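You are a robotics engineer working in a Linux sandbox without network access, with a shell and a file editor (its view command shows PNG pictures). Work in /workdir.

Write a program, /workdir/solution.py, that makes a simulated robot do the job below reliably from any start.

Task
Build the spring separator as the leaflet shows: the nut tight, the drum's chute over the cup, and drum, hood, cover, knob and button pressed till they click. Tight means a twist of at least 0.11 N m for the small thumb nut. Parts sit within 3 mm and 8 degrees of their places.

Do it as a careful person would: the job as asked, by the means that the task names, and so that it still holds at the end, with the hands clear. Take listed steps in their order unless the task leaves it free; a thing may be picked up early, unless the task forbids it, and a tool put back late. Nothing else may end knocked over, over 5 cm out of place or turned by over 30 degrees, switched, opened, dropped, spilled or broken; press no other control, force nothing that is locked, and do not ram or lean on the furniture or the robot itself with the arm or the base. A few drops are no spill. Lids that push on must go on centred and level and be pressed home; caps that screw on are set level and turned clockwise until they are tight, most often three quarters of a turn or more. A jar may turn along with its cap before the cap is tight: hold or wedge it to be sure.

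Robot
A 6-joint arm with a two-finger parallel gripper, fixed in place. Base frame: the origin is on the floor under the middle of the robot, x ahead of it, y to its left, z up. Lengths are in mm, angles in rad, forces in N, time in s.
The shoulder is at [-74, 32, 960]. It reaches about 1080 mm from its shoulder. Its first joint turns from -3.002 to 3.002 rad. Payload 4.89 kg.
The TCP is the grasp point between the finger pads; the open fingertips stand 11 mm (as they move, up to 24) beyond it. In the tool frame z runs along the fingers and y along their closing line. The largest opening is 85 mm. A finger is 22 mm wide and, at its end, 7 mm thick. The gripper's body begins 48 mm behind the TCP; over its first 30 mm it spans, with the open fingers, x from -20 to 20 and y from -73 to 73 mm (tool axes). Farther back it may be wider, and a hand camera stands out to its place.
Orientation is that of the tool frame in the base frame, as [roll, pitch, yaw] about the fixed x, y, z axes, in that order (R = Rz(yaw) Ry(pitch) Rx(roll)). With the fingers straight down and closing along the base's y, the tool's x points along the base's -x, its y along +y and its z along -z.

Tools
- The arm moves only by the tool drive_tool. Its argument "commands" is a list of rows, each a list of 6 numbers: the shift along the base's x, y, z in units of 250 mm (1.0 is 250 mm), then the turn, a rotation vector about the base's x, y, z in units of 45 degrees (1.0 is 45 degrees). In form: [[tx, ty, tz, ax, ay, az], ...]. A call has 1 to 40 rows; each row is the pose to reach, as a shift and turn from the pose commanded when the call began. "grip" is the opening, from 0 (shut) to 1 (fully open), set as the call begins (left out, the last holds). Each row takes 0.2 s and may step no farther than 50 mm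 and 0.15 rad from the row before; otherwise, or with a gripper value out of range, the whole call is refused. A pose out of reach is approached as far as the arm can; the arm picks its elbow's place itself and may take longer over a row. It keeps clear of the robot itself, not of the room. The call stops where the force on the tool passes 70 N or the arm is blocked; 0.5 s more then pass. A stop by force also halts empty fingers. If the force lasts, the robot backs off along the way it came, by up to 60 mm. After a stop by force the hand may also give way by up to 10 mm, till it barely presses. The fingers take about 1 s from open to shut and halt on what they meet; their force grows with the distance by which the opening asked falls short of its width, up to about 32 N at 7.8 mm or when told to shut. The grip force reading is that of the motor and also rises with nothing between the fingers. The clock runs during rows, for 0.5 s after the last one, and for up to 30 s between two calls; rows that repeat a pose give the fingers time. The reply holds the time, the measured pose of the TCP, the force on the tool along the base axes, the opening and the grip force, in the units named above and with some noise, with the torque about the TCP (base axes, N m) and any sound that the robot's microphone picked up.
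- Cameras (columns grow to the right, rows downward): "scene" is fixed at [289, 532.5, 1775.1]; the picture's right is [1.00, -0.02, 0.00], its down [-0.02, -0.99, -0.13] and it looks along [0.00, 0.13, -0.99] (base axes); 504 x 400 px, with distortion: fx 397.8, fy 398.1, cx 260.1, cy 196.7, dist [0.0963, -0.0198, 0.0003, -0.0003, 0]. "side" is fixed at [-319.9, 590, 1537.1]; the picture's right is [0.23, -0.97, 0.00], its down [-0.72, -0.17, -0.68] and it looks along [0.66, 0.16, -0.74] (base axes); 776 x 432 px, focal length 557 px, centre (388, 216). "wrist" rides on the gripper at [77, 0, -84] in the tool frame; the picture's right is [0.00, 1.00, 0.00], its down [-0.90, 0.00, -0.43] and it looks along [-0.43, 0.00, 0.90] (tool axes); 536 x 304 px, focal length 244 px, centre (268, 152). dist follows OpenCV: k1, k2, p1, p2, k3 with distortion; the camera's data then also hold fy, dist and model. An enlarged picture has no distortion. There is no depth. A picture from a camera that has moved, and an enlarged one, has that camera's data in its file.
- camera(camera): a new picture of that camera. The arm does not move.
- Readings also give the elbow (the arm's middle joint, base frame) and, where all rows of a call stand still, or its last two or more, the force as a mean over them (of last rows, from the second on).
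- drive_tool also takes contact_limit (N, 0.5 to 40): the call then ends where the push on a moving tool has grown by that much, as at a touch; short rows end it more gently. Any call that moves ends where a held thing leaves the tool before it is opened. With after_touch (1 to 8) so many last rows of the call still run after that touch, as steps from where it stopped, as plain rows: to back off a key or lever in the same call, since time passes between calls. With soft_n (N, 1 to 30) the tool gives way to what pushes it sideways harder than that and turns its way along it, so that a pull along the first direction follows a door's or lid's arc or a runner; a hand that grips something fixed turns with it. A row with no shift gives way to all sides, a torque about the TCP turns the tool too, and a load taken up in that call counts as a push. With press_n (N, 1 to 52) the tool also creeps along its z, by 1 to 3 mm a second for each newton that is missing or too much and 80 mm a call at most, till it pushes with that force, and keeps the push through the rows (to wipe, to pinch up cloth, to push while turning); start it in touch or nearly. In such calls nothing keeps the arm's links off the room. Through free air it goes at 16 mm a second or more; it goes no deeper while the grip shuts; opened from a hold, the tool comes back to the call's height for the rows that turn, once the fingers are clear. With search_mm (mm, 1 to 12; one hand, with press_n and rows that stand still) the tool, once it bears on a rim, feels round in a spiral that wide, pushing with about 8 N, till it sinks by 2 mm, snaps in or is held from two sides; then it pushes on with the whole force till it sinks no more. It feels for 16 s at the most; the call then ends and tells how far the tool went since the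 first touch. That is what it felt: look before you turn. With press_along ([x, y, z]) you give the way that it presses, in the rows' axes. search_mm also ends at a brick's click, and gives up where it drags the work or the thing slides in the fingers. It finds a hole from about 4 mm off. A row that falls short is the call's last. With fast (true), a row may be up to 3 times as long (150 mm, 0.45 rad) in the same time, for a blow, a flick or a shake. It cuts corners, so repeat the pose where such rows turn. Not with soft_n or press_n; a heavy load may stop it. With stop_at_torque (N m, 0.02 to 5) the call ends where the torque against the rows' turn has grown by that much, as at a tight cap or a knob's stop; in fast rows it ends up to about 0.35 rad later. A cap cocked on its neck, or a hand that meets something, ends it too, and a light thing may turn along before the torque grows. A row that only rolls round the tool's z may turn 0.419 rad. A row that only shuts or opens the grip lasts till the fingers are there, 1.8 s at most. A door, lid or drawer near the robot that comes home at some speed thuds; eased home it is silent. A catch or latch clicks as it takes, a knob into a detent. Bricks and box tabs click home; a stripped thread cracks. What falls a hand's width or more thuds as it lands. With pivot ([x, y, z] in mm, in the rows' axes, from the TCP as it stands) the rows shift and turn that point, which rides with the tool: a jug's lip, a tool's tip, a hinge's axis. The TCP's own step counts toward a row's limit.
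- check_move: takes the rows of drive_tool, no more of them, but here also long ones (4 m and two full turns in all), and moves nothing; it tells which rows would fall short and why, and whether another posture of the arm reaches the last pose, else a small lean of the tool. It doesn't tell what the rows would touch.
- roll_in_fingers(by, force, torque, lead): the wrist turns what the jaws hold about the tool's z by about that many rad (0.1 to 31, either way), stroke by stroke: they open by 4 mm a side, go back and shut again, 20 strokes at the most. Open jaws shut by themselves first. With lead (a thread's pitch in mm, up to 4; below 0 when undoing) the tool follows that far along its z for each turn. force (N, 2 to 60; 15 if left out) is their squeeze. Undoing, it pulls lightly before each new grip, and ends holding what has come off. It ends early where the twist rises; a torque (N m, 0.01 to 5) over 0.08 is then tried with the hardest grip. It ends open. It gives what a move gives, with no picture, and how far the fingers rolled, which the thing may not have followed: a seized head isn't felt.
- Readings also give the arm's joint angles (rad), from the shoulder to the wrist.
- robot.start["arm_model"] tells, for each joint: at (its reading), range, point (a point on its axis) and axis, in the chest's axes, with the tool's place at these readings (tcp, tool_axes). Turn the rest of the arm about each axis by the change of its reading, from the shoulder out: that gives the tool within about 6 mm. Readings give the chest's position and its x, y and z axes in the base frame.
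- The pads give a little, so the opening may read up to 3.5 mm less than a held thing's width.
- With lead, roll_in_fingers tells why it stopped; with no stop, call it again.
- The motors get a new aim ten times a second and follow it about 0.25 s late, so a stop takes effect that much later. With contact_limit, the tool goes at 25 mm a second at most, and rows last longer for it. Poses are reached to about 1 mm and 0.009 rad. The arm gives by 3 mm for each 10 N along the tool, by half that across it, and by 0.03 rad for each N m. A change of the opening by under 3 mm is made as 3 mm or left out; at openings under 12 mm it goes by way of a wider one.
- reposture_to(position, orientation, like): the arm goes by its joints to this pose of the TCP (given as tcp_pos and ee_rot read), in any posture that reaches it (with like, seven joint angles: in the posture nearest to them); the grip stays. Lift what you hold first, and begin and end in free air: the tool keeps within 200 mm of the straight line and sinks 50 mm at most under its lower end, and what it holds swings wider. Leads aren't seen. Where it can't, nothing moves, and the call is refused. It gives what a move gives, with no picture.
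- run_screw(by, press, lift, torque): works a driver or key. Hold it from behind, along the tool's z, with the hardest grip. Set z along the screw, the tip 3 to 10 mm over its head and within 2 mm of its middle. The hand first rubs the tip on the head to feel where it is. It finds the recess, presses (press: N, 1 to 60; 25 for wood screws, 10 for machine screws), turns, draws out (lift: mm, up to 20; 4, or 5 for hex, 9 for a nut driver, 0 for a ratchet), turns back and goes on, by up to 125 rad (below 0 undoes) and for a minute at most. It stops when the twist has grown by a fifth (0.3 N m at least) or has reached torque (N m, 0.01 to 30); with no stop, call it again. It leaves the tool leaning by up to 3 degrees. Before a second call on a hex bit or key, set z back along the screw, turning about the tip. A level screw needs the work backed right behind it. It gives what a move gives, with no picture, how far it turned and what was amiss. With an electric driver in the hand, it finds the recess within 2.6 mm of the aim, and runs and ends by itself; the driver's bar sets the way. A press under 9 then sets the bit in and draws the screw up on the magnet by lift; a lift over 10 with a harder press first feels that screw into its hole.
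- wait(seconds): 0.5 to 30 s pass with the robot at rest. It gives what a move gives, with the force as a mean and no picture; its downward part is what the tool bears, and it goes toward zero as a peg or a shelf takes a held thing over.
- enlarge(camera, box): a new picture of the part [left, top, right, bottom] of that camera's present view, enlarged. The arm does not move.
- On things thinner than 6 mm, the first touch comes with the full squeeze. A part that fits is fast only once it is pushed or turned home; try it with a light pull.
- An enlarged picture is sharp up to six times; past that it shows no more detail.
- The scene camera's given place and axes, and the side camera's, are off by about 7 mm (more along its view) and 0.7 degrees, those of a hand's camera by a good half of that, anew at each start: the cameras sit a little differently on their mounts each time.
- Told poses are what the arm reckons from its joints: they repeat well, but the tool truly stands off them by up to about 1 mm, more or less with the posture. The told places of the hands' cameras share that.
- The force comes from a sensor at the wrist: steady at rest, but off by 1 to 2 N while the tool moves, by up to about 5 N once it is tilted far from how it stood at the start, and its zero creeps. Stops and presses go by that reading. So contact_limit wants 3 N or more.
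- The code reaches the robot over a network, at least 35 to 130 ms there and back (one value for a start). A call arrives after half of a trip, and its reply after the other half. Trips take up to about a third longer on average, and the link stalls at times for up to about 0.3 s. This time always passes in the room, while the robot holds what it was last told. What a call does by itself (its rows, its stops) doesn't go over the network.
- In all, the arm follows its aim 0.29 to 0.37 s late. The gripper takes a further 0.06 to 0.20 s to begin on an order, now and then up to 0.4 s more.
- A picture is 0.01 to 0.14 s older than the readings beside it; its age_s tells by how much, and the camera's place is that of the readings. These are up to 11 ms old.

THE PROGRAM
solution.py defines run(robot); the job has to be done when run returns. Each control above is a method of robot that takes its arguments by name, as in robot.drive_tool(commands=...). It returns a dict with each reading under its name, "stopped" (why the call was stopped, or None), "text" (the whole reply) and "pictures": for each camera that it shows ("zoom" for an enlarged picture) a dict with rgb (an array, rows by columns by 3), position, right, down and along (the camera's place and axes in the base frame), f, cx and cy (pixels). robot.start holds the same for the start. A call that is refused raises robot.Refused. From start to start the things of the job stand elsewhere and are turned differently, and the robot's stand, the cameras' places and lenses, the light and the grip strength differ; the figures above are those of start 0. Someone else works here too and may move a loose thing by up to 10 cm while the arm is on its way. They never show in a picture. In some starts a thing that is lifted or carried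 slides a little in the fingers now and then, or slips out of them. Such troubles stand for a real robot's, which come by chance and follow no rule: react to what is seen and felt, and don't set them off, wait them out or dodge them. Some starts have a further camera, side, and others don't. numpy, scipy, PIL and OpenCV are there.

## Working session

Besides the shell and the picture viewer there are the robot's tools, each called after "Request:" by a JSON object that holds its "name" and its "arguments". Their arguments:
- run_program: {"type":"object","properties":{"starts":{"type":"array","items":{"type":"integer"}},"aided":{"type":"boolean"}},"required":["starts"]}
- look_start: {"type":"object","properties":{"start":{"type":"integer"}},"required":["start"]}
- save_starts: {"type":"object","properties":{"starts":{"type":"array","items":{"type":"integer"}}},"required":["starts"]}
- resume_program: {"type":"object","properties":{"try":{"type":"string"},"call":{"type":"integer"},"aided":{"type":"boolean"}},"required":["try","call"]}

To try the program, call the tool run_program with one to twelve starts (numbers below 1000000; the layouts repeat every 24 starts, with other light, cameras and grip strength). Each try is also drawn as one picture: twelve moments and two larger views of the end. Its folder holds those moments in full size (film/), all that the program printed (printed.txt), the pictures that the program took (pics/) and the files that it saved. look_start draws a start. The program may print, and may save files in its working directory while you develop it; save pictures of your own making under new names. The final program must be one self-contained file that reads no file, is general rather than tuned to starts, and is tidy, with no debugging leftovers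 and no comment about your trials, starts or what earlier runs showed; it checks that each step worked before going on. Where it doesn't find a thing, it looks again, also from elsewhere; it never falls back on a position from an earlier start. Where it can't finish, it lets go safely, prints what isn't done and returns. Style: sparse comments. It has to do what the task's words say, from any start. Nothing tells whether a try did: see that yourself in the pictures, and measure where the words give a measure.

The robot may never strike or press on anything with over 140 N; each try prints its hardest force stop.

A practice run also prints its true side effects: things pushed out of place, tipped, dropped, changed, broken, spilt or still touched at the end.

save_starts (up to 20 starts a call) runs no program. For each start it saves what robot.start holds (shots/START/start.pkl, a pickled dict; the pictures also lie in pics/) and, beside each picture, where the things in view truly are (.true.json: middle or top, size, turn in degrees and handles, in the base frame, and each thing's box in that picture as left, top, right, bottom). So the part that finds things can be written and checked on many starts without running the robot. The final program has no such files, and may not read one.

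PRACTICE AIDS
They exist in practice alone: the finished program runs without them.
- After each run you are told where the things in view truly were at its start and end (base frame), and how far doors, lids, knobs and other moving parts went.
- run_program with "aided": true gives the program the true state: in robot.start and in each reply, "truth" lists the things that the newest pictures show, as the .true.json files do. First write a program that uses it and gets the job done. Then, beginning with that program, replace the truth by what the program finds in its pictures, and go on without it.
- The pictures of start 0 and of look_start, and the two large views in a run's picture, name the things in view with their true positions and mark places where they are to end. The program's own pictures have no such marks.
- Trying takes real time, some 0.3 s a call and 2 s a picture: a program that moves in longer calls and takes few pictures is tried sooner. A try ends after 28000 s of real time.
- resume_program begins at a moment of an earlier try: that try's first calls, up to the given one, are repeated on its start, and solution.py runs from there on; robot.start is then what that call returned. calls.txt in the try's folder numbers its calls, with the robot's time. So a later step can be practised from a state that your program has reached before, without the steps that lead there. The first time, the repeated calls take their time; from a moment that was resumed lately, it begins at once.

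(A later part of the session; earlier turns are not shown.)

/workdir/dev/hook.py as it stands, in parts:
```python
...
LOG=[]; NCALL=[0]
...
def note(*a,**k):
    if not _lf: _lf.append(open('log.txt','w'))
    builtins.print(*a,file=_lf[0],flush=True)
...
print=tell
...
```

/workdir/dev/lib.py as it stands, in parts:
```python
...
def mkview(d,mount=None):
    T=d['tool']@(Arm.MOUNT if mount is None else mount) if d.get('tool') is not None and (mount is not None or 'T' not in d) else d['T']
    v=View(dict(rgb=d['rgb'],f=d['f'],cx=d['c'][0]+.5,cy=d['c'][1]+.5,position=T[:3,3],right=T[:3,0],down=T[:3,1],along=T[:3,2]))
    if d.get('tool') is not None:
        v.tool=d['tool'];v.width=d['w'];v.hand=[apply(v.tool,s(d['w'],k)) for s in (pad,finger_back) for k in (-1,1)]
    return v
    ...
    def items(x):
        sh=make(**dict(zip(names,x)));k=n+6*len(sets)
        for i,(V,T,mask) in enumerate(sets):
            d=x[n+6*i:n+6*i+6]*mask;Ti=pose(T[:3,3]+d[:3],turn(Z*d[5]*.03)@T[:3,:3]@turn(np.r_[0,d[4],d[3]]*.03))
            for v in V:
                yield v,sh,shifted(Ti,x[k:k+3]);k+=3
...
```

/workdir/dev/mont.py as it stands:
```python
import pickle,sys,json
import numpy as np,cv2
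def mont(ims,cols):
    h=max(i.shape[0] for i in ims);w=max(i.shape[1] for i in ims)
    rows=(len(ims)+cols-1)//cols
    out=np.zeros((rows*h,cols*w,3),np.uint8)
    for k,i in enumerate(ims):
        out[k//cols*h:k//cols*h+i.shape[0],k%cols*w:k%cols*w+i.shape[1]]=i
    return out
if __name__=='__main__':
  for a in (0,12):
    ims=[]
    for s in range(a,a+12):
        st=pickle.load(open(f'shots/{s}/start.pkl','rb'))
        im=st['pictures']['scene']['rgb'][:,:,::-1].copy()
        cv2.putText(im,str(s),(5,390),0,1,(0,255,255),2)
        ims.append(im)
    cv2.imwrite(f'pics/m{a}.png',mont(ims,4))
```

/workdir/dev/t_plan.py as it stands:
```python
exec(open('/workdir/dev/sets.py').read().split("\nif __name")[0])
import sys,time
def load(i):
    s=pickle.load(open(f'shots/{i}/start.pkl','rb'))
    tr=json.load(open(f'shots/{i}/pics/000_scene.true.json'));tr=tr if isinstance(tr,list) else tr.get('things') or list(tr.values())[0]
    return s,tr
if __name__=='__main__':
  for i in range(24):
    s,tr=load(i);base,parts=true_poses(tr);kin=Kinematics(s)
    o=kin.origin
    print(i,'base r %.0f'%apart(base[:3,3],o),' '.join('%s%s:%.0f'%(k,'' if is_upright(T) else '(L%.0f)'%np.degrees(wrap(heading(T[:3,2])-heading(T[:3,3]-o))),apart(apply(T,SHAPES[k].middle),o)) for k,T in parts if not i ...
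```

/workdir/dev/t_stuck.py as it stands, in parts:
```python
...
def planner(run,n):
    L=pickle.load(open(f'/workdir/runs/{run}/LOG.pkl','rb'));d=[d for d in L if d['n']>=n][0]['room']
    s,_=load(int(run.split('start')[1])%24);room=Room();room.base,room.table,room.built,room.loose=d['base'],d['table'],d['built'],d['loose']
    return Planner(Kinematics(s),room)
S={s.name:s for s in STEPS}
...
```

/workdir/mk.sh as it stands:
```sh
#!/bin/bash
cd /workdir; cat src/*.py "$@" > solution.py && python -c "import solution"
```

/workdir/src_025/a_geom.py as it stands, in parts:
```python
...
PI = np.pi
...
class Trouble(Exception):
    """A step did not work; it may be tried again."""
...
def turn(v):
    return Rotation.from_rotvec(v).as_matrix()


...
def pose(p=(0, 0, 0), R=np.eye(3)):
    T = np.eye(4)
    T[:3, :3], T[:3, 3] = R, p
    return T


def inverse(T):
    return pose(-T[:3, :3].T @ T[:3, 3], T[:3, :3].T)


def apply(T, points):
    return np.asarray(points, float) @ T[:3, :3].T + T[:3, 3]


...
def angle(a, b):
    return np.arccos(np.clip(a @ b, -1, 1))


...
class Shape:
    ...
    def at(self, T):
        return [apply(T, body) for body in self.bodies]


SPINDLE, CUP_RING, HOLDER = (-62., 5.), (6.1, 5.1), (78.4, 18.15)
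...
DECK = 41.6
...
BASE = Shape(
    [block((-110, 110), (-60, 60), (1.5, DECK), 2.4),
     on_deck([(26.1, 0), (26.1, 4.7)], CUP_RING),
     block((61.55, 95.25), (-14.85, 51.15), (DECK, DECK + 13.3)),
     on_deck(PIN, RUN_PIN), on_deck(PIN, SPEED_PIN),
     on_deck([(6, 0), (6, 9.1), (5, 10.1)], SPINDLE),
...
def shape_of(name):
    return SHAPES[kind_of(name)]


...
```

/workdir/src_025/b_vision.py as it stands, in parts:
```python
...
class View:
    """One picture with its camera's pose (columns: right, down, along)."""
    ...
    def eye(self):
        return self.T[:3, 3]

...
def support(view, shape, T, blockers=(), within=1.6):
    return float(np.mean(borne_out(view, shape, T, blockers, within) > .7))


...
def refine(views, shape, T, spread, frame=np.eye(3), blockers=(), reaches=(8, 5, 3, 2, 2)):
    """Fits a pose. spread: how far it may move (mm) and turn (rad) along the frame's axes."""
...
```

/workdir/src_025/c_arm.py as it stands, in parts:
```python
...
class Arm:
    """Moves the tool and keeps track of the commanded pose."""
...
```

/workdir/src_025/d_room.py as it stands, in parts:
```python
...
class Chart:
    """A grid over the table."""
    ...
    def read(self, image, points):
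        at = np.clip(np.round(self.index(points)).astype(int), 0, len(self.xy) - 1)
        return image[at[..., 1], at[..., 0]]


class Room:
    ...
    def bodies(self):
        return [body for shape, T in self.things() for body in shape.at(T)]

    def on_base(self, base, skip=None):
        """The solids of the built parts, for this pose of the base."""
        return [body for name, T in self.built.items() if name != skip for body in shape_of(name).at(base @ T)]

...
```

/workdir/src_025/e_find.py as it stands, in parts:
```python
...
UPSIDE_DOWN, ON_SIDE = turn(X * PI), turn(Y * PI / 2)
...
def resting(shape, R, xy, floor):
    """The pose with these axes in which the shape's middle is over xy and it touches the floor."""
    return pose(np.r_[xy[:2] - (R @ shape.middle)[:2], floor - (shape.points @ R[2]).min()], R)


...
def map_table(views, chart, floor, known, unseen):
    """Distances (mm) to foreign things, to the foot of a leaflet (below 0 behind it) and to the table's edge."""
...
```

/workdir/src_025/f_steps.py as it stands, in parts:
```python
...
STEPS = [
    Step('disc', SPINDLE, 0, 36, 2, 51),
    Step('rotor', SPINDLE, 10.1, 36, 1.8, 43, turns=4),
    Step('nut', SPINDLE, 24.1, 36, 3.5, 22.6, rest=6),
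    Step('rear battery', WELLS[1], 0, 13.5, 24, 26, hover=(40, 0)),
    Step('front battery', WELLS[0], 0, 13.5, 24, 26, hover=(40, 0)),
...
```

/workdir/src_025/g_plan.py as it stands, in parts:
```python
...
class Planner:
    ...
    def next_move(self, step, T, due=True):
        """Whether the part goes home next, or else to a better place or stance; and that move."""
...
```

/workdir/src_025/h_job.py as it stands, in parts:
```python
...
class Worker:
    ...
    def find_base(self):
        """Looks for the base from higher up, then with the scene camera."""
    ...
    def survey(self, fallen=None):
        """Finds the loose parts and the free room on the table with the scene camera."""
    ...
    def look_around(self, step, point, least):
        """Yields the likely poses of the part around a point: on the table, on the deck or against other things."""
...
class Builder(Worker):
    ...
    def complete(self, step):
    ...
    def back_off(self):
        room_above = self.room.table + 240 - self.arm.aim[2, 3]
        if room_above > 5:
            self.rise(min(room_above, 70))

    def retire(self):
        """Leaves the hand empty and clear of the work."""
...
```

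```bash
cd /workdir && cp solution_025.py solution.py && ls runs/025_start4823/pics | sed -n 60,140p | tr '\n' ' '; echo; sed -n 130,270p runs/025_start4823/calls.txt | awk '{printf "%s:%s:%s ", $1,$2,substr($4,1,1)}'; echo; cat dev/lib.py; cat dev/inject.py; cat dev/t_stuck.py
```

```text
052_zoom.png 056_zoom.json 056_zoom.png 057_zoom.json 057_zoom.png 059_zoom.json 059_zoom.png 063_zoom.json 063_zoom.png 069_zoom.json 069_zoom.png 070_zoom.json 070_zoom.png 071_zoom.json 071_zoom.png 077_zoom.json 077_zoom.png 082_zoom.json 082_zoom.png 085_zoom.json 085_zoom.png 086_zoom.json 086_zoom.png 089_zoom.json 089_zoom.png 092_zoom.json 092_zoom.png 102_zoom.json 102_zoom.png 103_zoom.json 103_zoom.png 105_zoom.json 105_zoom.png 106_zoom.json 106_zoom.png 107_zoom.json 107_zoom.png 108_zoom.json 108_zoom.png 110_zoom.json 110_zoom.png 119_zoom.json 119_zoom.png 121_zoom.json 121_zoom.png 124_zoom.json 124_zoom.png 126_zoom.json 126_zoom.png 130_zoom.json 130_zoom.png 132_zoom.json 132_zoom.png 134_zoom.json 134_zoom.png 137_zoom.json 137_zoom.png 140_scene.json 140_scene.png 141_zoom.json 141_zoom.png 142_zoom.json 142_zoom.png 143_zoom.json 143_zoom.png 144_zoom.json 144_zoom.png 145_zoom.json 145_zoom.png 146_zoom.json 146_zoom.png 147_zoom.json 147_zoom.png 148_zoom.json 148_zoom.png 149_zoom.json 149_zoom.png 150_zoom.json 150_zoom.png 153_zoom.json 153_zoom.png 
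130:201.2:e 131:219.9:d 132:219.9:e 133:221.7:d 134:224.6:d 135:224.6:e 136:224.7:e 137:226.3:d 138:226.4:e 139:226.4:e 140:226.5:e 141:226.6:e 142:230.8:d 143:230.9:e 144:233.7:d 145:233.7:e 146:237.6:d 147:237.7:e 148:241.6:d 149:241.7:e 150:246.7:d 151:251.2:d 152:251.3:e 153:255.3:d 154:255.4:e 155:259.3:d 156:259.3:e 157:263.2:d 158:263.3:e 159:266.5:d 160:270.4:d 161:270.4:e 162:274.8:d 163:275.0:e 164:278.9:d 165:279.0:e 166:282.9:d 167:283.0:e 168:287.0:d 169:291.6:d 170:291.7:e 171:295.7:d 172:295.8:e 173:299.7:d 174:299.8:e 175:303.7:d 176:303.7:e 177:308.2:d 178:312.1:d 179:312.2:e 180:312.3:e 181:312.3:e 182:312.4:e 183:316.7:d 184:316.9:e 185:320.9:d 186:321.0:e 187:324.9:d 188:324.9:e 189:328.8:d 190:328.9:e 191:332.2:d 192:337.2:d 193:337.2:e 194:340.4:d 195:340.4:e 196:344.4:d 197:344.4:e 198:348.3:d 199:348.4:e 200:352.1:d 201:356.4:d 202:356.5:e 203:356.6:e 204:356.6:e 205:356.7:e 206:362.6:d 207:362.7:e 208:362.7:e 209:362.8:e 210:362.9:e 211:372.8:d 212:372.8:e 213:374.5:d 214:377.6:d 215:377.7:e 216:377.8:e 217:377.8:e 218:377.9:e 219:384.0:d 220:384.1:e 221:389.2:d 222:389.3:e 223:393.2:d 224:393.3:e 225:397.2:d 226:397.2:e 227:407.1:d 228:410.8:d 229:413.5:d 230:415.7:d 231:418.2:d 232:419.4:d 233:425.5:d 234:427.0:d 235:427.0:e 236:432.1:d 237:432.2:e 238:436.1:d 239:436.2:e 240:440.1:d 241:440.1:e 242:444.6:d 243:447.9:d 244:448.0:e 245:448.0:e 246:448.1:e 247:448.2:e 248:455.7:d 249:455.8:e 250:457.5:d 251:464.5:d 252:464.5:e 253:471.1:d 254:472.4:d 255:472.4:e 256:473.9:d 257:476.2:d 258:476.3:e 259:476.3:e 260:476.4:e 261:476.5:e 262:484.7:d 263:484.8:e 264:486.5:d 265:487.9:d 266:489.2:d 
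import pickle,sys,glob,json
sys.path.insert(0,'/workdir/dev')
from mont import mont
for _f in sorted(glob.glob('/workdir/src/*.py')): exec(compile(open(_f).read(),_f,'exec'))
np.set_printoptions(precision=2,suppress=True,linewidth=200)
def mkview(d,mount=None):
    T=d['tool']@(Arm.MOUNT if mount is None else mount) if d.get('tool') is not None and (mount is not None or 'T' not in d) else d['T']
    v=View(dict(rgb=d['rgb'],f=d['f'],cx=d['c'][0]+.5,cy=d['c'][1]+.5,position=T[:3,3],right=T[:3,0],down=T[:3,1],along=T[:3,2]))
    if d.get('tool') is not None:
        v.tool=d['tool'];v.width=d['w'];v.hand=[apply(v.tool,s(d['w'],k)) for s in (pad,finger_back) for k in (-1,1)]
    return v
def draw(v,items,s=1,txt=None):
    im=cv2.resize(v.rgb[:,:,::-1],None,fx=s,fy=s,interpolation=cv2.INTER_CUBIC)
    for it in items:
        p,n=outline(v,*it)
        if len(p)==0: continue
        o,f=find_edges(v,p,n,4)
        for u,a,b in zip(v.project(p),o,f):
            x,y=int((u[0]+.5)*s),int((u[1]+.5)*s)
            im[y:y+1+(s>1),x:x+1+(s>1)]=(0,255,255) if b>.7 and abs(a)<1.5 else (255,0,255)
    if txt: cv2.putText(im,txt,(4,16),0,.5,(255,255,255),1)
    return im
def calib(views,B,rounds=(25,15,8,5,3,2,2)):
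    mount=Arm.MOUNT.copy()
    for reach in rounds:
        A=np.diag(1/np.array([4,4,4,.008,.008,.008,20,20,20,.001,.001,.1])**2);b=np.zeros(12)
        d=inverse(Arm.MOUNT)@mount;b[:3]=-d[:3,3]/16;b[3:6]=-Rotation.from_matrix(d[:3,:3]).as_rotvec()/.008**2
        for v in views:
            v.T=v.tool@mount;R=v.T[:3,:3]
            p,g,o,w=edge_terms(v,BASE,B,(),reach)
            J=np.c_[-g@R,-np.cross(p-v.eye,g)@R,g,np.cross(p-B[:3,3],g)];w=w*.15
            A+=J.T@(J*w[:,None]);b+=J.T@(o*w)
        s=np.linalg.solve(A,b);mount=mount@pose(s[:3],turn(s[3:6]));B=pose(B[:3,3]+s[6:9],turn(s[9:]*Z)@B[:3,:3])
    for v in views:v.T=v.tool@mount
    return mount,B
def fitgeo(sets,make,G,reaches=(10,6,4,3,2),sig=1.5):
    """sets: list of (views,T0,dof mask, per-view shift); make(**G)->Shape"""
    from scipy.optimize import least_squares
    from scipy.spatial import cKDTree
    names=list(G);n=len(names);nv=sum(len(s[0]) for s in sets)
    x0=np.r_[list(G.values()),np.zeros(6*len(sets)+3*nv)];x=x0.copy()
    def items(x):
        sh=make(**dict(zip(names,x)));k=n+6*len(sets)
        for i,(V,T,mask) in enumerate(sets):
            d=x[n+6*i:n+6*i+6]*mask;Ti=pose(T[:3,3]+d[:3],turn(Z*d[5]*.03)@T[:3,:3]@turn(np.r_[0,d[4],d[3]]*.03))
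            for v in V:
                yield v,sh,shifted(Ti,x[k:k+3]);k+=3
    pri=np.r_[np.full(n,1/sig),np.full(6*len(sets),.05),np.full(3*nv,1/.5)]
    for reach in reaches:
        Q=[]
        for v,sh,T in items(x):
            p,nr=outline(v,sh,T);o,f=find_edges(v,p,nr,reach);Q.append(((v.project(p)+nr*o[:,None])[f],v.project(p)[f],nr[f]))
        def res(x):
            out=[]
            for (v,sh,T),(q,u0,n0) in zip(items(x),Q):
                p,nr=outline(v,sh,T,step=2);u=v.project(p);i=cKDTree(np.c_[u,nr*15]).query(np.c_[u0,n0*15])[1]
                out.append(((q-u[i])*nr[i]).sum(1))
            return np.concatenate(out)
        r0=res(x);J=np.stack([(res(x+e*.1)-r0)/.1 for e in np.eye(len(x))],1);J=np.clip(J,-60,60)
        w=.3/(1+(r0/max(reach/3,.6))**2)
        x=x-np.linalg.solve(J.T@(J*w[:,None])+np.diag(pri**2),J.T@(r0*w)+pri**2*(x-x0))
    return {a:round(float(b),2) for a,b in zip(names,x)},list(items(x)),float(np.median(abs(res(x))))


# ---- fault injection
RNG=[None];PLAN={}
_binit=Builder.__init__
def binit(self,robot):
    _binit(self,robot)
    RNG[0]=r=np.random.default_rng(int(robot.start['pictures']['scene']['rgb'].astype(int).sum())%100000)
    PLAN.update(drop={s.name for s in STEPS if r.random()<.6},base=STEPS[r.integers(13)].name if r.random()<.4 else None,
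                loose=r.random()<.25,way=STEPS[r.integers(8)].name if r.random()<.3 else None,quit=False)
    note('PLAN',PLAN);self.arm.owner=self
Builder.__init__=binit
_follow=Arm.follow
def follow(self,poses,**o):
    b=self.owner;h=b.held
    if h and h.step.name in PLAN['drop'] and len(poses)>5 and not o:
        over=[i+1 for i,T in enumerate(poses) if np.all(abs((inverse(b.room.base)@T@h.T)[:2,3])<[125,75])]
        if not over or not b.to_home: return _follow(self,poses,**o)
        PLAN['drop'].discard(h.step.name);k=int(RNG[0].choice(over))
        s=_follow(self,poses[:k])
        if s: return s
        self.grip(h.grasp.width+8);self.act('wait',seconds=.5);self.grip(0)
        note('DROP',NCALL[0],h.step.name,'%d/%d'%(k,len(poses)),np.round((inverse(b.room.base)@self.tool@h.T)[:3,3]))
        return 'the held thing left the tool'
    return _follow(self,poses,**o)
Arm.follow=follow
_line_up=Builder.line_up
def line_up(self,step,local):
    if PLAN['base']==step.name:
        PLAN['base']=None;B=self.room.base;a=RNG[0].random()*6.28
        self.room.base=pose(B[:3,3]+level(a)*RNG[0].uniform(30,80),turn(Z*RNG[0].uniform(-.3,.3))@B[:3,:3]);tell('BASE',NCALL[0],step.name)
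    return _line_up(self,step,local)
Builder.line_up=line_up
_tighten=Builder.tighten
def tighten(self):
    if PLAN['loose']: PLAN['loose']=False;tell('LOOSE',NCALL[0]);return
    _tighten(self)
Builder.tighten=tighten
_approach=Builder.approach
def approach(self,step,due):
    r=_approach(self,step,due);self.to_home=r[0]
    if due and PLAN['way']==step.name:
        PLAN['way']=None;tell('WAY',NCALL[0],step.name);return False,(np.inf,None,None,None)
    return r
Builder.approach=approach
exec(open('/workdir/dev/t_plan.py').read().split("\nif __name")[0])
def planner(run,n):
    L=pickle.load(open(f'/workdir/runs/{run}/LOG.pkl','rb'));d=[d for d in L if d['n']>=n][0]['room']
    s,_=load(int(run.split('start')[1])%24);room=Room();room.base,room.table,room.built,room.loose=d['base'],d['table'],d['built'],d['loose']
    return Planner(Kinematics(s),room)
S={s.name:s for s in STEPS}
if __name__=='__main__':
  p=planner('020_start504',113);room=p.room
  for k in S:
    st=S[k];out=[]
    for xy,_ in p.free_spots(st,5):
        T=resting(st.shape,UPSIDE_DOWN,xy,room.table);m=p.tipping(st,T);out.append('%.1f'%m[0])
    print(k,out)
  m=p.next_move(S['rotor'],room.loose['rotor']);print(m[0],m[1][0])
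  p=planner('020_start508',314);m=p.next_move(S['button'],p.room.loose['button']);print(m[0],m[1][0])
  t=time.time();r=p.dragging(S['button'],p.room.loose['button']);print(r,time.time()-t,inverse(p.room.base)@p.room.loose['button'])
  p=planner('020_start504',113);t=time.time();r=p.dragging(S['rotor'],p.room.loose['rotor']);print(r,time.time()-t)
```

```bash
cd /workdir && cat runs/025_start4823/pics/110_zoom.json; ls runs/025_start4823/pics | sed -n 140,280p | grep png | tr '\n' ' '; python - <<'E'
import sys,cv2
sys.path.insert(0,'dev')
from mont import mont
ims=[]
for n in (110,119,121,124,126,130,132,134,137):
    im=cv2.imread(f'runs/025_start4823/pics/{n:03d}_zoom.png');cv2.putText(im,str(n),(4,16),0,.5,(255,255,255),1);ims.append(im)
cv2.imwrite('pics/v.png',mont(ims,3))
E
```

```text
{"position": [256.8, 685.8, 962.2], "right": [-0.9597, 0.281, 0.0], "down": [0.2539, 0.8672, 0.4283], "along": [0.1203, 0.411, -0.9037], "f": 823.5, "cx": 284.2, "cy": 240.8, "age_s": 0.045}153_zoom.png 156_zoom.png 157_zoom.png 159_zoom.png 160_zoom.png 161_zoom.png 162_zoom.png 164_zoom.png 167_zoom.png 169_zoom.png 171_zoom.png 175_zoom.png 177_zoom.png 179_zoom.png 182_zoom.png 185_zoom.png 187_zoom.png 190_zoom.png 192_zoom.png 195_zoom.png 198_zoom.png 200_zoom.png 202_zoom.png 206_zoom.png 207_zoom.png 208_zoom.png 209_zoom.png 211_zoom.png 213_zoom.png 215_zoom.png 218_zoom.png 221_zoom.png 223_zoom.png 225_zoom.png 228_zoom.png 231_zoom.png 232_zoom.png 233_zoom.png 234_zoom.png 236_zoom.png 237_zoom.png 238_zoom.png 239_zoom.png 242_zoom.png 245_zoom.png 246_zoom.png 247_zoom.png 248_zoom.png 250_zoom.png 252_zoom.png 255_zoom.png 257_zoom.png 267_zoom.png 269_zoom.png 271_zoom.png 274_zoom.png 277_zoom.png 278_zoom.png 279_zoom.png 280_zoom.png 282_zoom.png 286_zoom.png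 289_zoom.png 292_zoom.png 293_zoom.png 294_zoom.png 295_zoom.png 297_zoom.png 
```

View /workdir/pics/v.png

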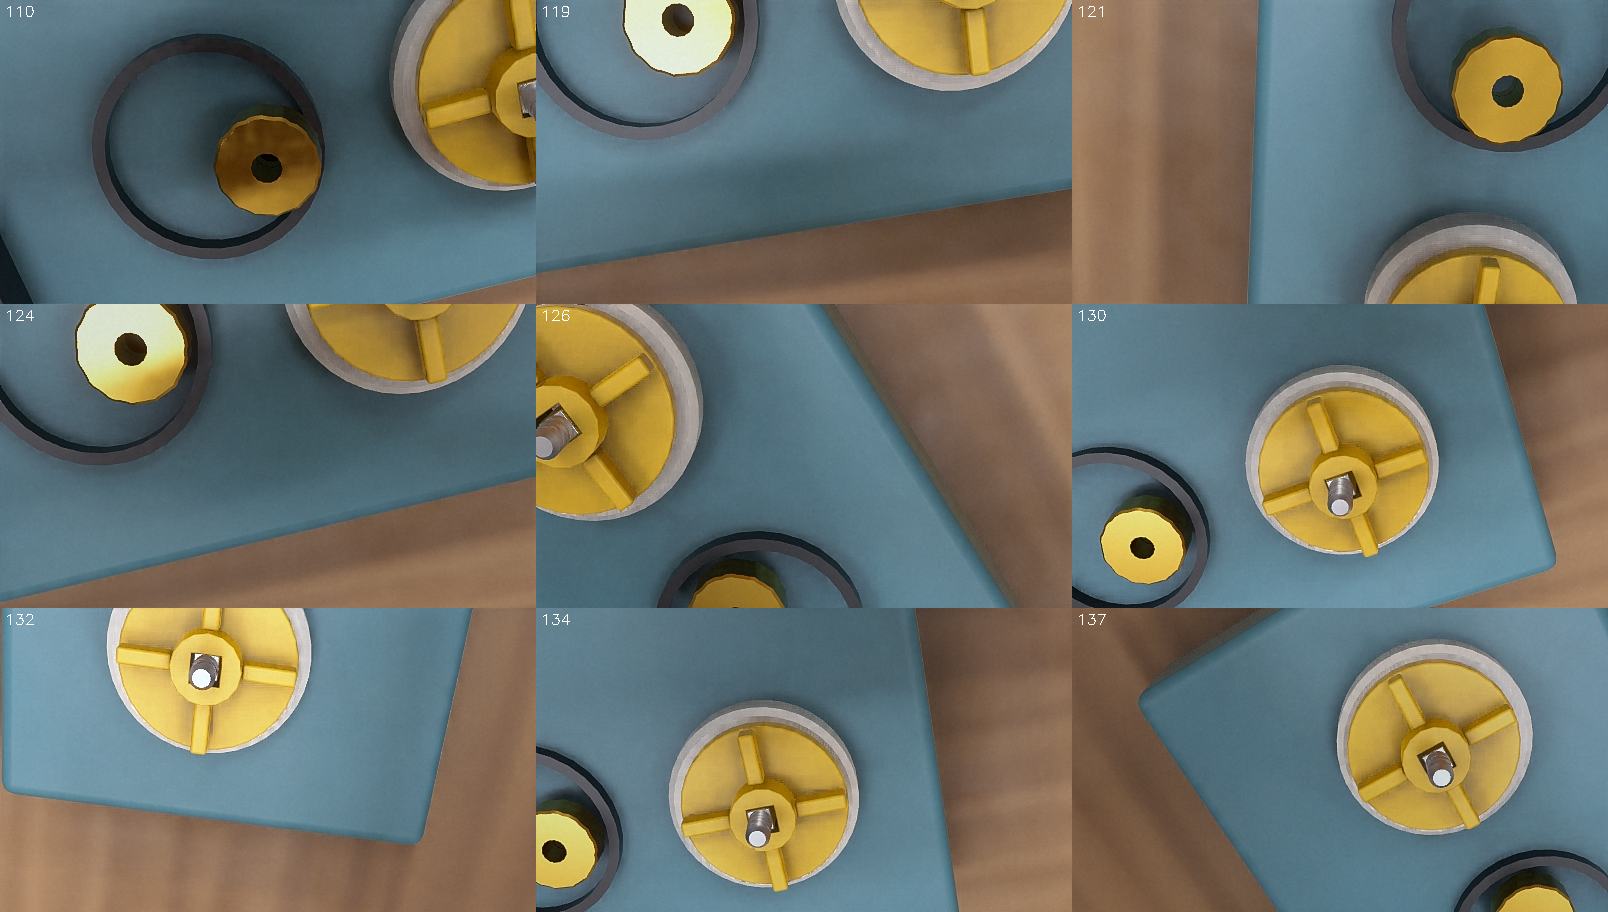

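```bash
cd /workdir && python - <<'E'
import sys,cv2
sys.path.insert(0,'dev')
from mont import mont
ims=[]
for n in (153,156,159,160,161,162,164,167,175,177,185,187,195,198,211,213,221,223,242,250,252,255,267,269):
    im=cv2.imread(f'runs/025_start4823/pics/{n:03d}_zoom.png');im=cv2.resize(im,(375,213),interpolation=cv2.INTER_AREA);cv2.putText(im,str(n),(4,16),0,.5,(255,255,255),1);ims.append(im)
cv2.imwrite('pics/v.png',mont(ims,4))
E
cat > dev/t_ring.py <<'E'
exec(open('/workdir/dev/t_stuck.py').read().split("\nif __name")[0])
p=planner('026_start4823',75);room=p.room
print(room.built.keys(),room.loose.keys())
for k in ('nut','button','knob','rear battery'):
    st=S[k];keep=room.loose.get(k)
    for nm,R in (('up',np.eye(3)),('side',ON_SIDE),('head',UPSIDE_DOWN)):
        out=[]
        for off in ((0,0),(-9,0),(0,9),(9,0)):
            xy=apply(room.base,(CUP_RING[0]+off[0],CUP_RING[1]+off[1],0))
            T=resting(st.shape,R,xy,room.table+DECK);room.loose[k]=T
            m=p.next_move(st,T);out.append('%s %.1f'%(m[0],m[1][0]))
        print(k,nm,out)
    room.loose[k]=keep
    if keep is None: del room.loose[k]
E
python dev/t_ring.py
```

```text
dict_keys(['disc', 'rotor']) dict_keys(['rear battery', 'front battery', 'button', 'knob', 'cover', 'cup', 'drum', 'ring', 'hood', 'hopper'])Traceback (most recent call last):
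  File "/workdir/dev/t_ring.py", line 11, in <module>
    m=p.next_move(st,T);out.append('%s %.1f'%(m[0],m[1][0]))
  File "/workdir/src/g_plan.py", line 100, in next_move
    aside = self.cheapest(step, T, grasps, self.places(step, np.eye(3)))
                                           ~~~~~~~~~~~^^^^^^^^^^^^^^^^^
  File "/workdir/src/g_plan.py", line 86, in places
    for xy, cost in self.free_spots(step) for a in ALL_WAYS[::2]]
                    ~~~~~~~~~~~~~~~^^^^^^
  File "/workdir/src/g_plan.py", line 75, in free_spots
    cost = np.where(clear > 8, cost + carry / 350 + 2.5 * np.exp(-room.chart.read(room.edge, xy) / 60), np.inf)
                                                                  ^^^^^^^^^^^^^^^
AttributeError: 'NoneType' object has no attribute 'read'
```

View /workdir/pics/v.png

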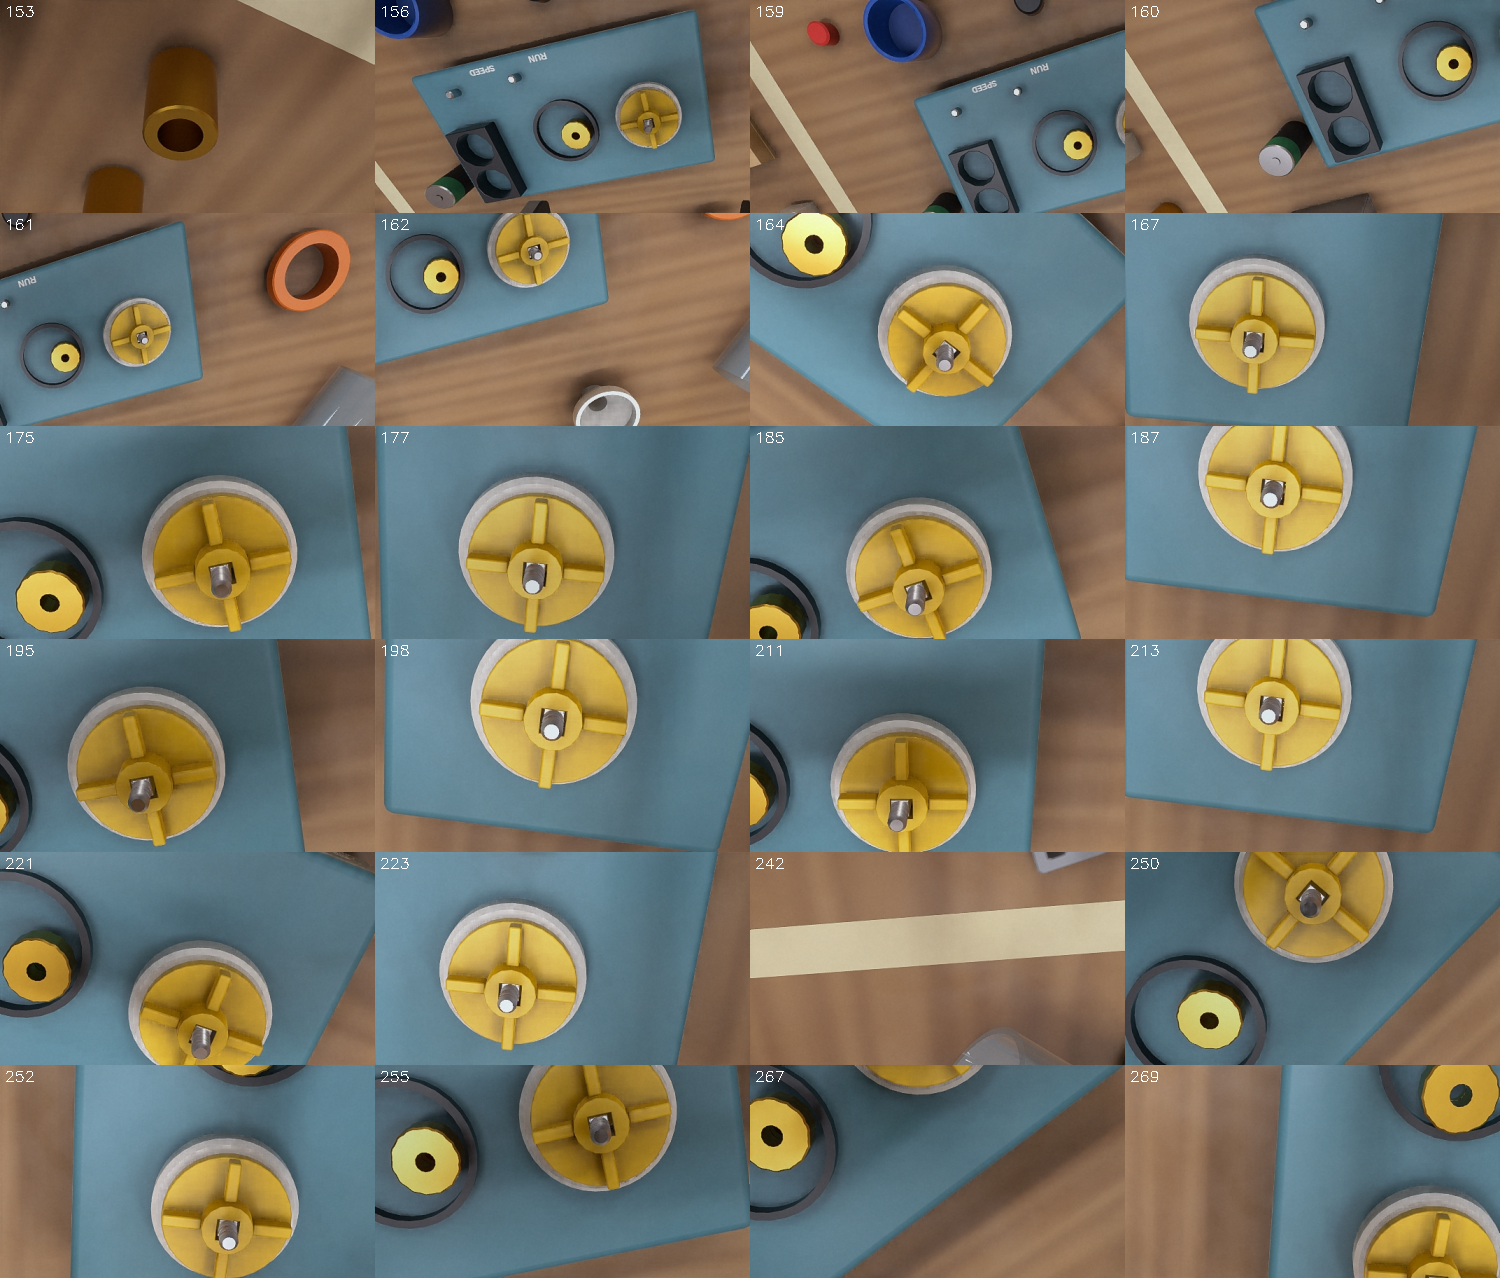

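```bash
cd /workdir && grep -n 'calibrate' runs/026_start4823/log.txt | tail -1; cat > dev/t_ring.py <<'E'
exec(open('/workdir/dev/t_stuck.py').read().split("\nif __name")[0])
def full(run,n):
    p=planner(run,n);room=p.room
    L=pickle.load(open(f'/workdir/runs/{run}/LOG.pkl','rb'))
    views=[mkview(d) for d in L if d['who'][-1]=='survey'][:9]
    room.chart=Chart(room.base[:3,3],450,2.5)
    room.clutter,room.leaflet,room.edge=map_table(views,room.chart,room.table,[b for k,T in L[20]['room']['loose'].items() for b in shape_of(k).at(T)]+room.bodies(),[])
    return p,L
if __name__=='__main__':
  p,L=full('026_start4823',75);room=p.room
  for k in ('nut','button','knob','rear battery'):
    st=S[k];keep=room.loose.get(k)
    for nm,R in (('up',np.eye(3)),('side',ON_SIDE),('side2',turn(Z*PI/2)@ON_SIDE),('head',UPSIDE_DOWN)):
        out=[]
        for off in ((0,0),(-9,0),(0,9),(9,0)):
            xy=apply(room.base,(CUP_RING[0]+off[0],CUP_RING[1]+off[1],0))
            T=resting(st.shape,R,xy,room.table+DECK);room.loose[k]=T
            m=p.next_move(st,T);out.append('%s %.1f'%(m[0],m[1][0]))
        print(k,nm,out)
    room.loose[k]=keep
    if keep is None: del room.loose[k]
E
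python dev/t_ring.py
cat > dev/t_ring2.py <<'E'
exec(open('/workdir/dev/t_ring.py').read().split("\nif __name")[0])
p,L=full('026_start4823',75);room=p.room
d=[d for d in L if d['n']>=75 and d['tool'] is not None][0]
corr=inverse(d['told'])@d['T']
def pic(n,w=85):
    j=json.load(open(f'/workdir/runs/025_start4823/pics/{n:03d}_zoom.json'));j['rgb']=cv2.imread(f'/workdir/runs/025_start4823/pics/{n:03d}_zoom.png')[:,:,::-1]
    v=View(j);v.tool=v.told@inverse(Arm.MOUNT);v.T=v.told@corr;v.hand=[apply(v.tool,s(w,k)) for s in (pad,finger_back) for k in (-1,1)]
    return v
v=pic(156);B=pose((283,735,room.table),turn(-Z*.017));room.base=B=refine([v],BASE,B,[3,3,1,0,0,.03],blockers=room.on_base(B),reaches=(6,4,3,2));print(B[:3,3],support(v,BASE,B,room.on_base(B)))
class W(Worker):
    def __init__(s): s.room=room;s.misses=[]
    def stand_off(s,*a): pass
    def tiles(s,*a): return [pic(n) for n in s.ns]
if __name__=='__main__':
  w=W()
  for ns,pt in (((105,106,107,108),(279,742,0)),((159,160,161,162),B[:3,3]),((206,207,208,209),B[:3,3])):
    w.ns=ns
    print(ns,[(inverse(B)@T)[:3,3] for T in w.look_around(S['nut'],np.array(pt,float),.25)])
E
python dev/t_ring2.py
```

```text
10:calibrate (array([ 76.47,   3.8 , -83.63]), '[254.12 745.25 739.55] yaw 0.2 tilt 0.0') cpu 10.9
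nut up ['True inf', 'True inf', 'True inf', 'True inf']
nut side ['False 8.1', 'False 8.1', 'False 6.7', 'False 8.1']
nut side2 ['False 7.8', 'False 6.8', 'False 7.8', 'False 6.4']
nut head ['False inf', 'False inf', 'False inf', 'False inf']
button up ['True inf', 'True inf', 'True inf', 'True inf']
button side ['False 8.7', 'False 10.1', 'False 10.8', 'False 11.0']
button side2 ['False 8.7', 'False 10.8', 'False 11.1', 'False 10.8']
button head ['False inf', 'False inf', 'False inf', 'False inf']
knob up ['True inf', 'True inf', 'True inf', 'True inf']
knob side ['False 8.4', 'False 8.4', 'False 7.0', 'False 8.3']
knob side2 ['False 8.2', 'False 6.9', 'False 8.2', 'False 6.8']
knob head ['False 10.9', 'False 8.5', 'False 8.0', 'False 8.1']
rear battery up ['True 1.7', 'True 1.7', 'True 1.7', 'True 1.7']
rear battery side ['False 6.7', 'False 6.7', 'False 7.5', 'False 8.2']
rear battery side2 ['False 6.2', 'False 6.2', 'False 6.7', 'False 5.4']
rear battery head ['False 3.6', 'False 3.4', 'False 3.4', 'False 3.3']
[282.87 736.3  739.8 ] 0.9672131147540983
(105, 106, 107, 108) [array([-7.13,  8.38, 41.3 ]), array([-68.83,  -7.28,  75.35])]
(159, 160, 161, 162) [array([-5.05,  7.47, 41.35]), array([-49.95,  -7.85,  75.35])]
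(206, 207, 208, 209) [array([-74.89, -15.52,  55.35]), array([-49.88, -17.85,  55.35])]
```

```bash
cd /workdir && cat > dev/t_ring3.py <<'E'
exec(open('/workdir/dev/t_ring2.py').read().rsplit("\nif __name",1)[0])
_b=W.believable
def bel(s,k,fits):
    for f,T in sorted(fits,key=lambda x:-x[0])[:5]: print('   %.2f'%f,(inverse(B)@T)[:3,3],'tilt %.0f'%np.degrees(angle(T[:3,2],Z)))
    return fits
W.believable=bel
w=W()
for ns,pt in (((105,106,107,108),(279,742,0)),((159,160,161,162),B[:3,3]),((159,160,161,162),apply(B,(-40,0,0))),((206,207,208,209),B[:3,3])):
    w.ns=ns;print(ns);list(w.look_around(S['nut'],np.array(pt,float),.25))
for n in (110,119,130,164,175,185,195,211,221,250,267):
    v=pic(n);r=v.T[:3,:3]@np.r_[(v.size/2-v.centre)/v.f,1]
    print(n,[apply(inverse(B),v.eye+r*(room.table+z-v.eye[2])/r[2])[:2] for z in (48,82)])
E
python dev/t_ring3.py
```

```text
[282.87 736.3  739.8 ] 0.9672131147540983
(105, 106, 107, 108)
   0.82 [-7.13  8.38 41.3 ] tilt 0
   0.70 [-6.43  8.15 41.35] tilt 0
   0.70 [-6.43  8.15 41.35] tilt 0
   0.58 [-68.83  -7.28  75.35] tilt 0
   0.58 [-68.83  -7.28  75.35] tilt 0
(159, 160, 161, 162)
   0.71 [-5.05  7.47 41.35] tilt 0
   0.71 [-5.05  7.47 41.35] tilt 0
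   0.71 [-5.05  7.47 41.35] tilt 0
   0.71 [-5.05  7.47 41.35] tilt 0
   0.70 [-4.94  6.27 41.21] tilt 0
(159, 160, 161, 162)
   0.70 [-5.05  7.74 41.35] tilt 0
   0.70 [-5.05  7.74 41.35] tilt 0
   0.70 [-5.05  7.74 41.35] tilt 0
   0.70 [-5.05  7.74 41.35] tilt 0
   0.70 [-4.93  6.23 41.23] tilt 0
(206, 207, 208, 209)
   0.58 [-74.89 -15.52  55.35] tilt 0
   0.50 [-49.88 -17.85  55.35] tilt 0
   0.15 [233.35 -60.74  11.05] tilt 90
   0.14 [231.06 -77.39  11.03] tilt 90
   0.12 [ 234.85 -104.9    -0.3 ] tilt 0
110 [array([-7.53,  7.92]), array([-11.47,  -3.24])]
119 [array([-24.81,  39.1 ]), array([-26.71,  32.25])]
130 [array([-62.82,   2.9 ]), array([-67.56,  -8.03])]
164 [array([-57.06,   3.9 ]), array([-50.1 ,  -5.85])]
175 [array([-53.92,  -4.47]), array([-57.28, -15.04])]
185 [array([-73.64,  -6.07]), array([-78.22, -17.03])]
195 [array([-76.93,   0.64]), array([-80.03, -10.54])]
211 [array([-74.36,  -9.75]), array([-75.23, -21.61])]
221 [array([-51.27, -11.57]), array([-47.83, -23.06])]
250 [array([-43.31,  20.14]), array([-53.13,  13.27])]
267 [array([-35.01,  47.42]), array([-42.4 ,  39.16])]
```

```bash
cd /workdir && cat > dev/mkresume.py <<'E'
# usage: mkresume.py LOGRUN N step x y yaw lastx lasty -> dev/resume.py
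exec(open('/workdir/dev/t_stuck.py').read().split("\nif __name")[0])
run,n,name=sys.argv[1],int(sys.argv[2]),sys.argv[3];x,y,yaw,lx,ly=map(float,sys.argv[4:9])
L=pickle.load(open(f'/workdir/runs/{run}/LOG.pkl','rb'));d=[d for d in L if d['n']>=n and d['tool'] is not None][0]
s,_=load(int(run.split('start')[1])%24);r=d['room']
tl=lambda a:np.asarray(a).tolist()
st=dict(model={k:tl(v) for k,v in s['arm_model'].items()},chest=tl(s['chest position']),mount=tl(inverse(d['tool'])@d['T']),table=float(r['table']),built={k:tl(v) for k,v in r['built'].items()},base=tl(pose((x,y,r['table']),turn(Z*np.radians(yaw)))),name=name,last=[lx,ly,800.])
open('/workdir/dev/resume.py','w').write('''

ST=%r
def _run(robot):
    now=dict(robot.start);now['arm_model']=ST['model'];now['chest position']=ST['chest']
    now['pictures']={c:robot.camera(camera=c)['pictures'][c] for c in ('wrist','scene')};robot.start=now
    b=Builder(robot);room=b.room;b.arm.mount=np.array(ST['mount']);room.table=ST['table'];room.base=np.array(ST['base'])
    room.built={k:np.array(v) for k,v in ST['built'].items()}
    b.back_off();b.find_base();b.survey();room.loose.pop(ST['name'],None);b.last_seen[ST['name']]=np.array(ST['last'])
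    b.tight='nut' in room.built
    for step in STEPS:
        if step.name not in ST['built']:
            _a=b.advance
            if step.name==ST['name']:
                def first(step):
                    b.advance=_a;raise Trouble('resumed')
                b.advance=first
            b.complete(step);note('MISSES',b.misses)
            if step.name==ST['name']: break
    b.retire()
'''%st)
E
python dev/mkresume.py 026_start4823 75 nut 282.9 736.3 -1 280 742 && ./mk.sh dev/hook.py dev/resume.py
```

```text
(no output)
```

Request:
{"name": "resume_program", "arguments": {"try": "025_start4823", "call": 84}}

```text
start 4823: the program ran to its end; ended at 582 s after 230 calls; force stops 1, the hardest at 70 N; side effects: none; picture: runs/027_start4823/film.png
truly, at the start (base frame, mm): separator base middle [255.0, 745.0, 779.0], turned 0.0 degrees; floor disc middle [189.0, 634.0, 745.0], turned -132.0 degrees; rotor middle [333.0, 872.0, 747.0], turned 120.0 degrees; catch cup middle [382.0, 627.0, 758.0], turned -72.0 degrees; baffle ring middle [75.0, 742.0, 749.0], turned -36.0 degrees; hopper middle [186.0, 893.0, 758.0], turned 147.0 degrees; battery middle [422.0, 774.0, 765.0], turned 74.0 degrees; battery middle [161.0, 560.0, 765.0], turned 43.0 degrees; small thumb nut middle [491.0, 676.0, 747.0], turned -166.0 degrees; separator drum middle [44.0, 880.0, 765.0], turned 140.0 degrees; drum hood middle [35.0, 638.0, 750.0], turned -22.0 degrees; battery cover middle [424.0, 868.0, 761.0], turned 89.0 degrees; speed knob middle [285.0, 634.0, 749.0], turned -29.0 degrees; run button middle [450.0, 608.0, 747.0], turned 113.0 degrees
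truly, at the end (base frame, mm): separator base middle [283.0, 735.0, 779.0], turned 0.0 degrees; floor disc middle [221.0, 741.0, 787.0], turned 157.0 degrees; rotor middle [221.0, 741.0, 799.0], turned -168.0 degrees; catch cup middle [382.0, 627.0, 758.0], turned -72.0 degrees; baffle ring middle [75.0, 742.0, 749.0], turned -36.0 degrees; hopper middle [186.0, 893.0, 758.0], turned 147.0 degrees; battery middle [422.0, 774.0, 765.0], turned 74.0 degrees; battery middle [161.0, 560.0, 765.0], turned 43.0 degrees; small thumb nut middle [279.0, 742.0, 789.0], turned -131.0 degrees; separator drum middle [44.0, 880.0, 765.0], turned 140.0 degrees; drum hood middle [35.0, 638.0, 750.0], turned -22.0 degrees; battery cover middle [424.0, 868.0, 761.0], turned 89.0 degrees; speed knob middle [285.0, 634.0, 749.0], turned -29.0 degrees; run button middle [450.0, 608.0, 747.0], turned 113.0 degrees; locating pin middle [574.0, 624.0, 764.0], turned 0.0 degrees; locating pin middle [616.0, 624.0, 764.0], turned 0.0 degrees
in _run
    b.complete(step);note('MISSES',b.misses)
    ~~~~~~~~~~^^^^^^
  File "solution.py", line 2041, in complete
    if self.advance(step):
       ~~~~~~~~~~~~^^^^^^
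  File "solution.py", line 2157, in advance
    try: return _adv(self,step)
                ~~~~^^^^^^^^^^^
  File "solution.py", line 2032, in advance
    self.search(step)
    ~~~~~~~~~~~^^^^^^
  File "solution.py", line 2138, in g
    t=time.process_time();r=f(self,*a,**k);note(name,fmt(self,a,r),'cpu %.1f'%(time.process_time()-t));return r
                            ~^^^^^^^^^^^^^
  File "solution.py", line 1704, in search
    raise Trouble('the %s was not found' % step.name)
<run_path>.Trouble: the nut was not found

real 377 s, 230 calls
```

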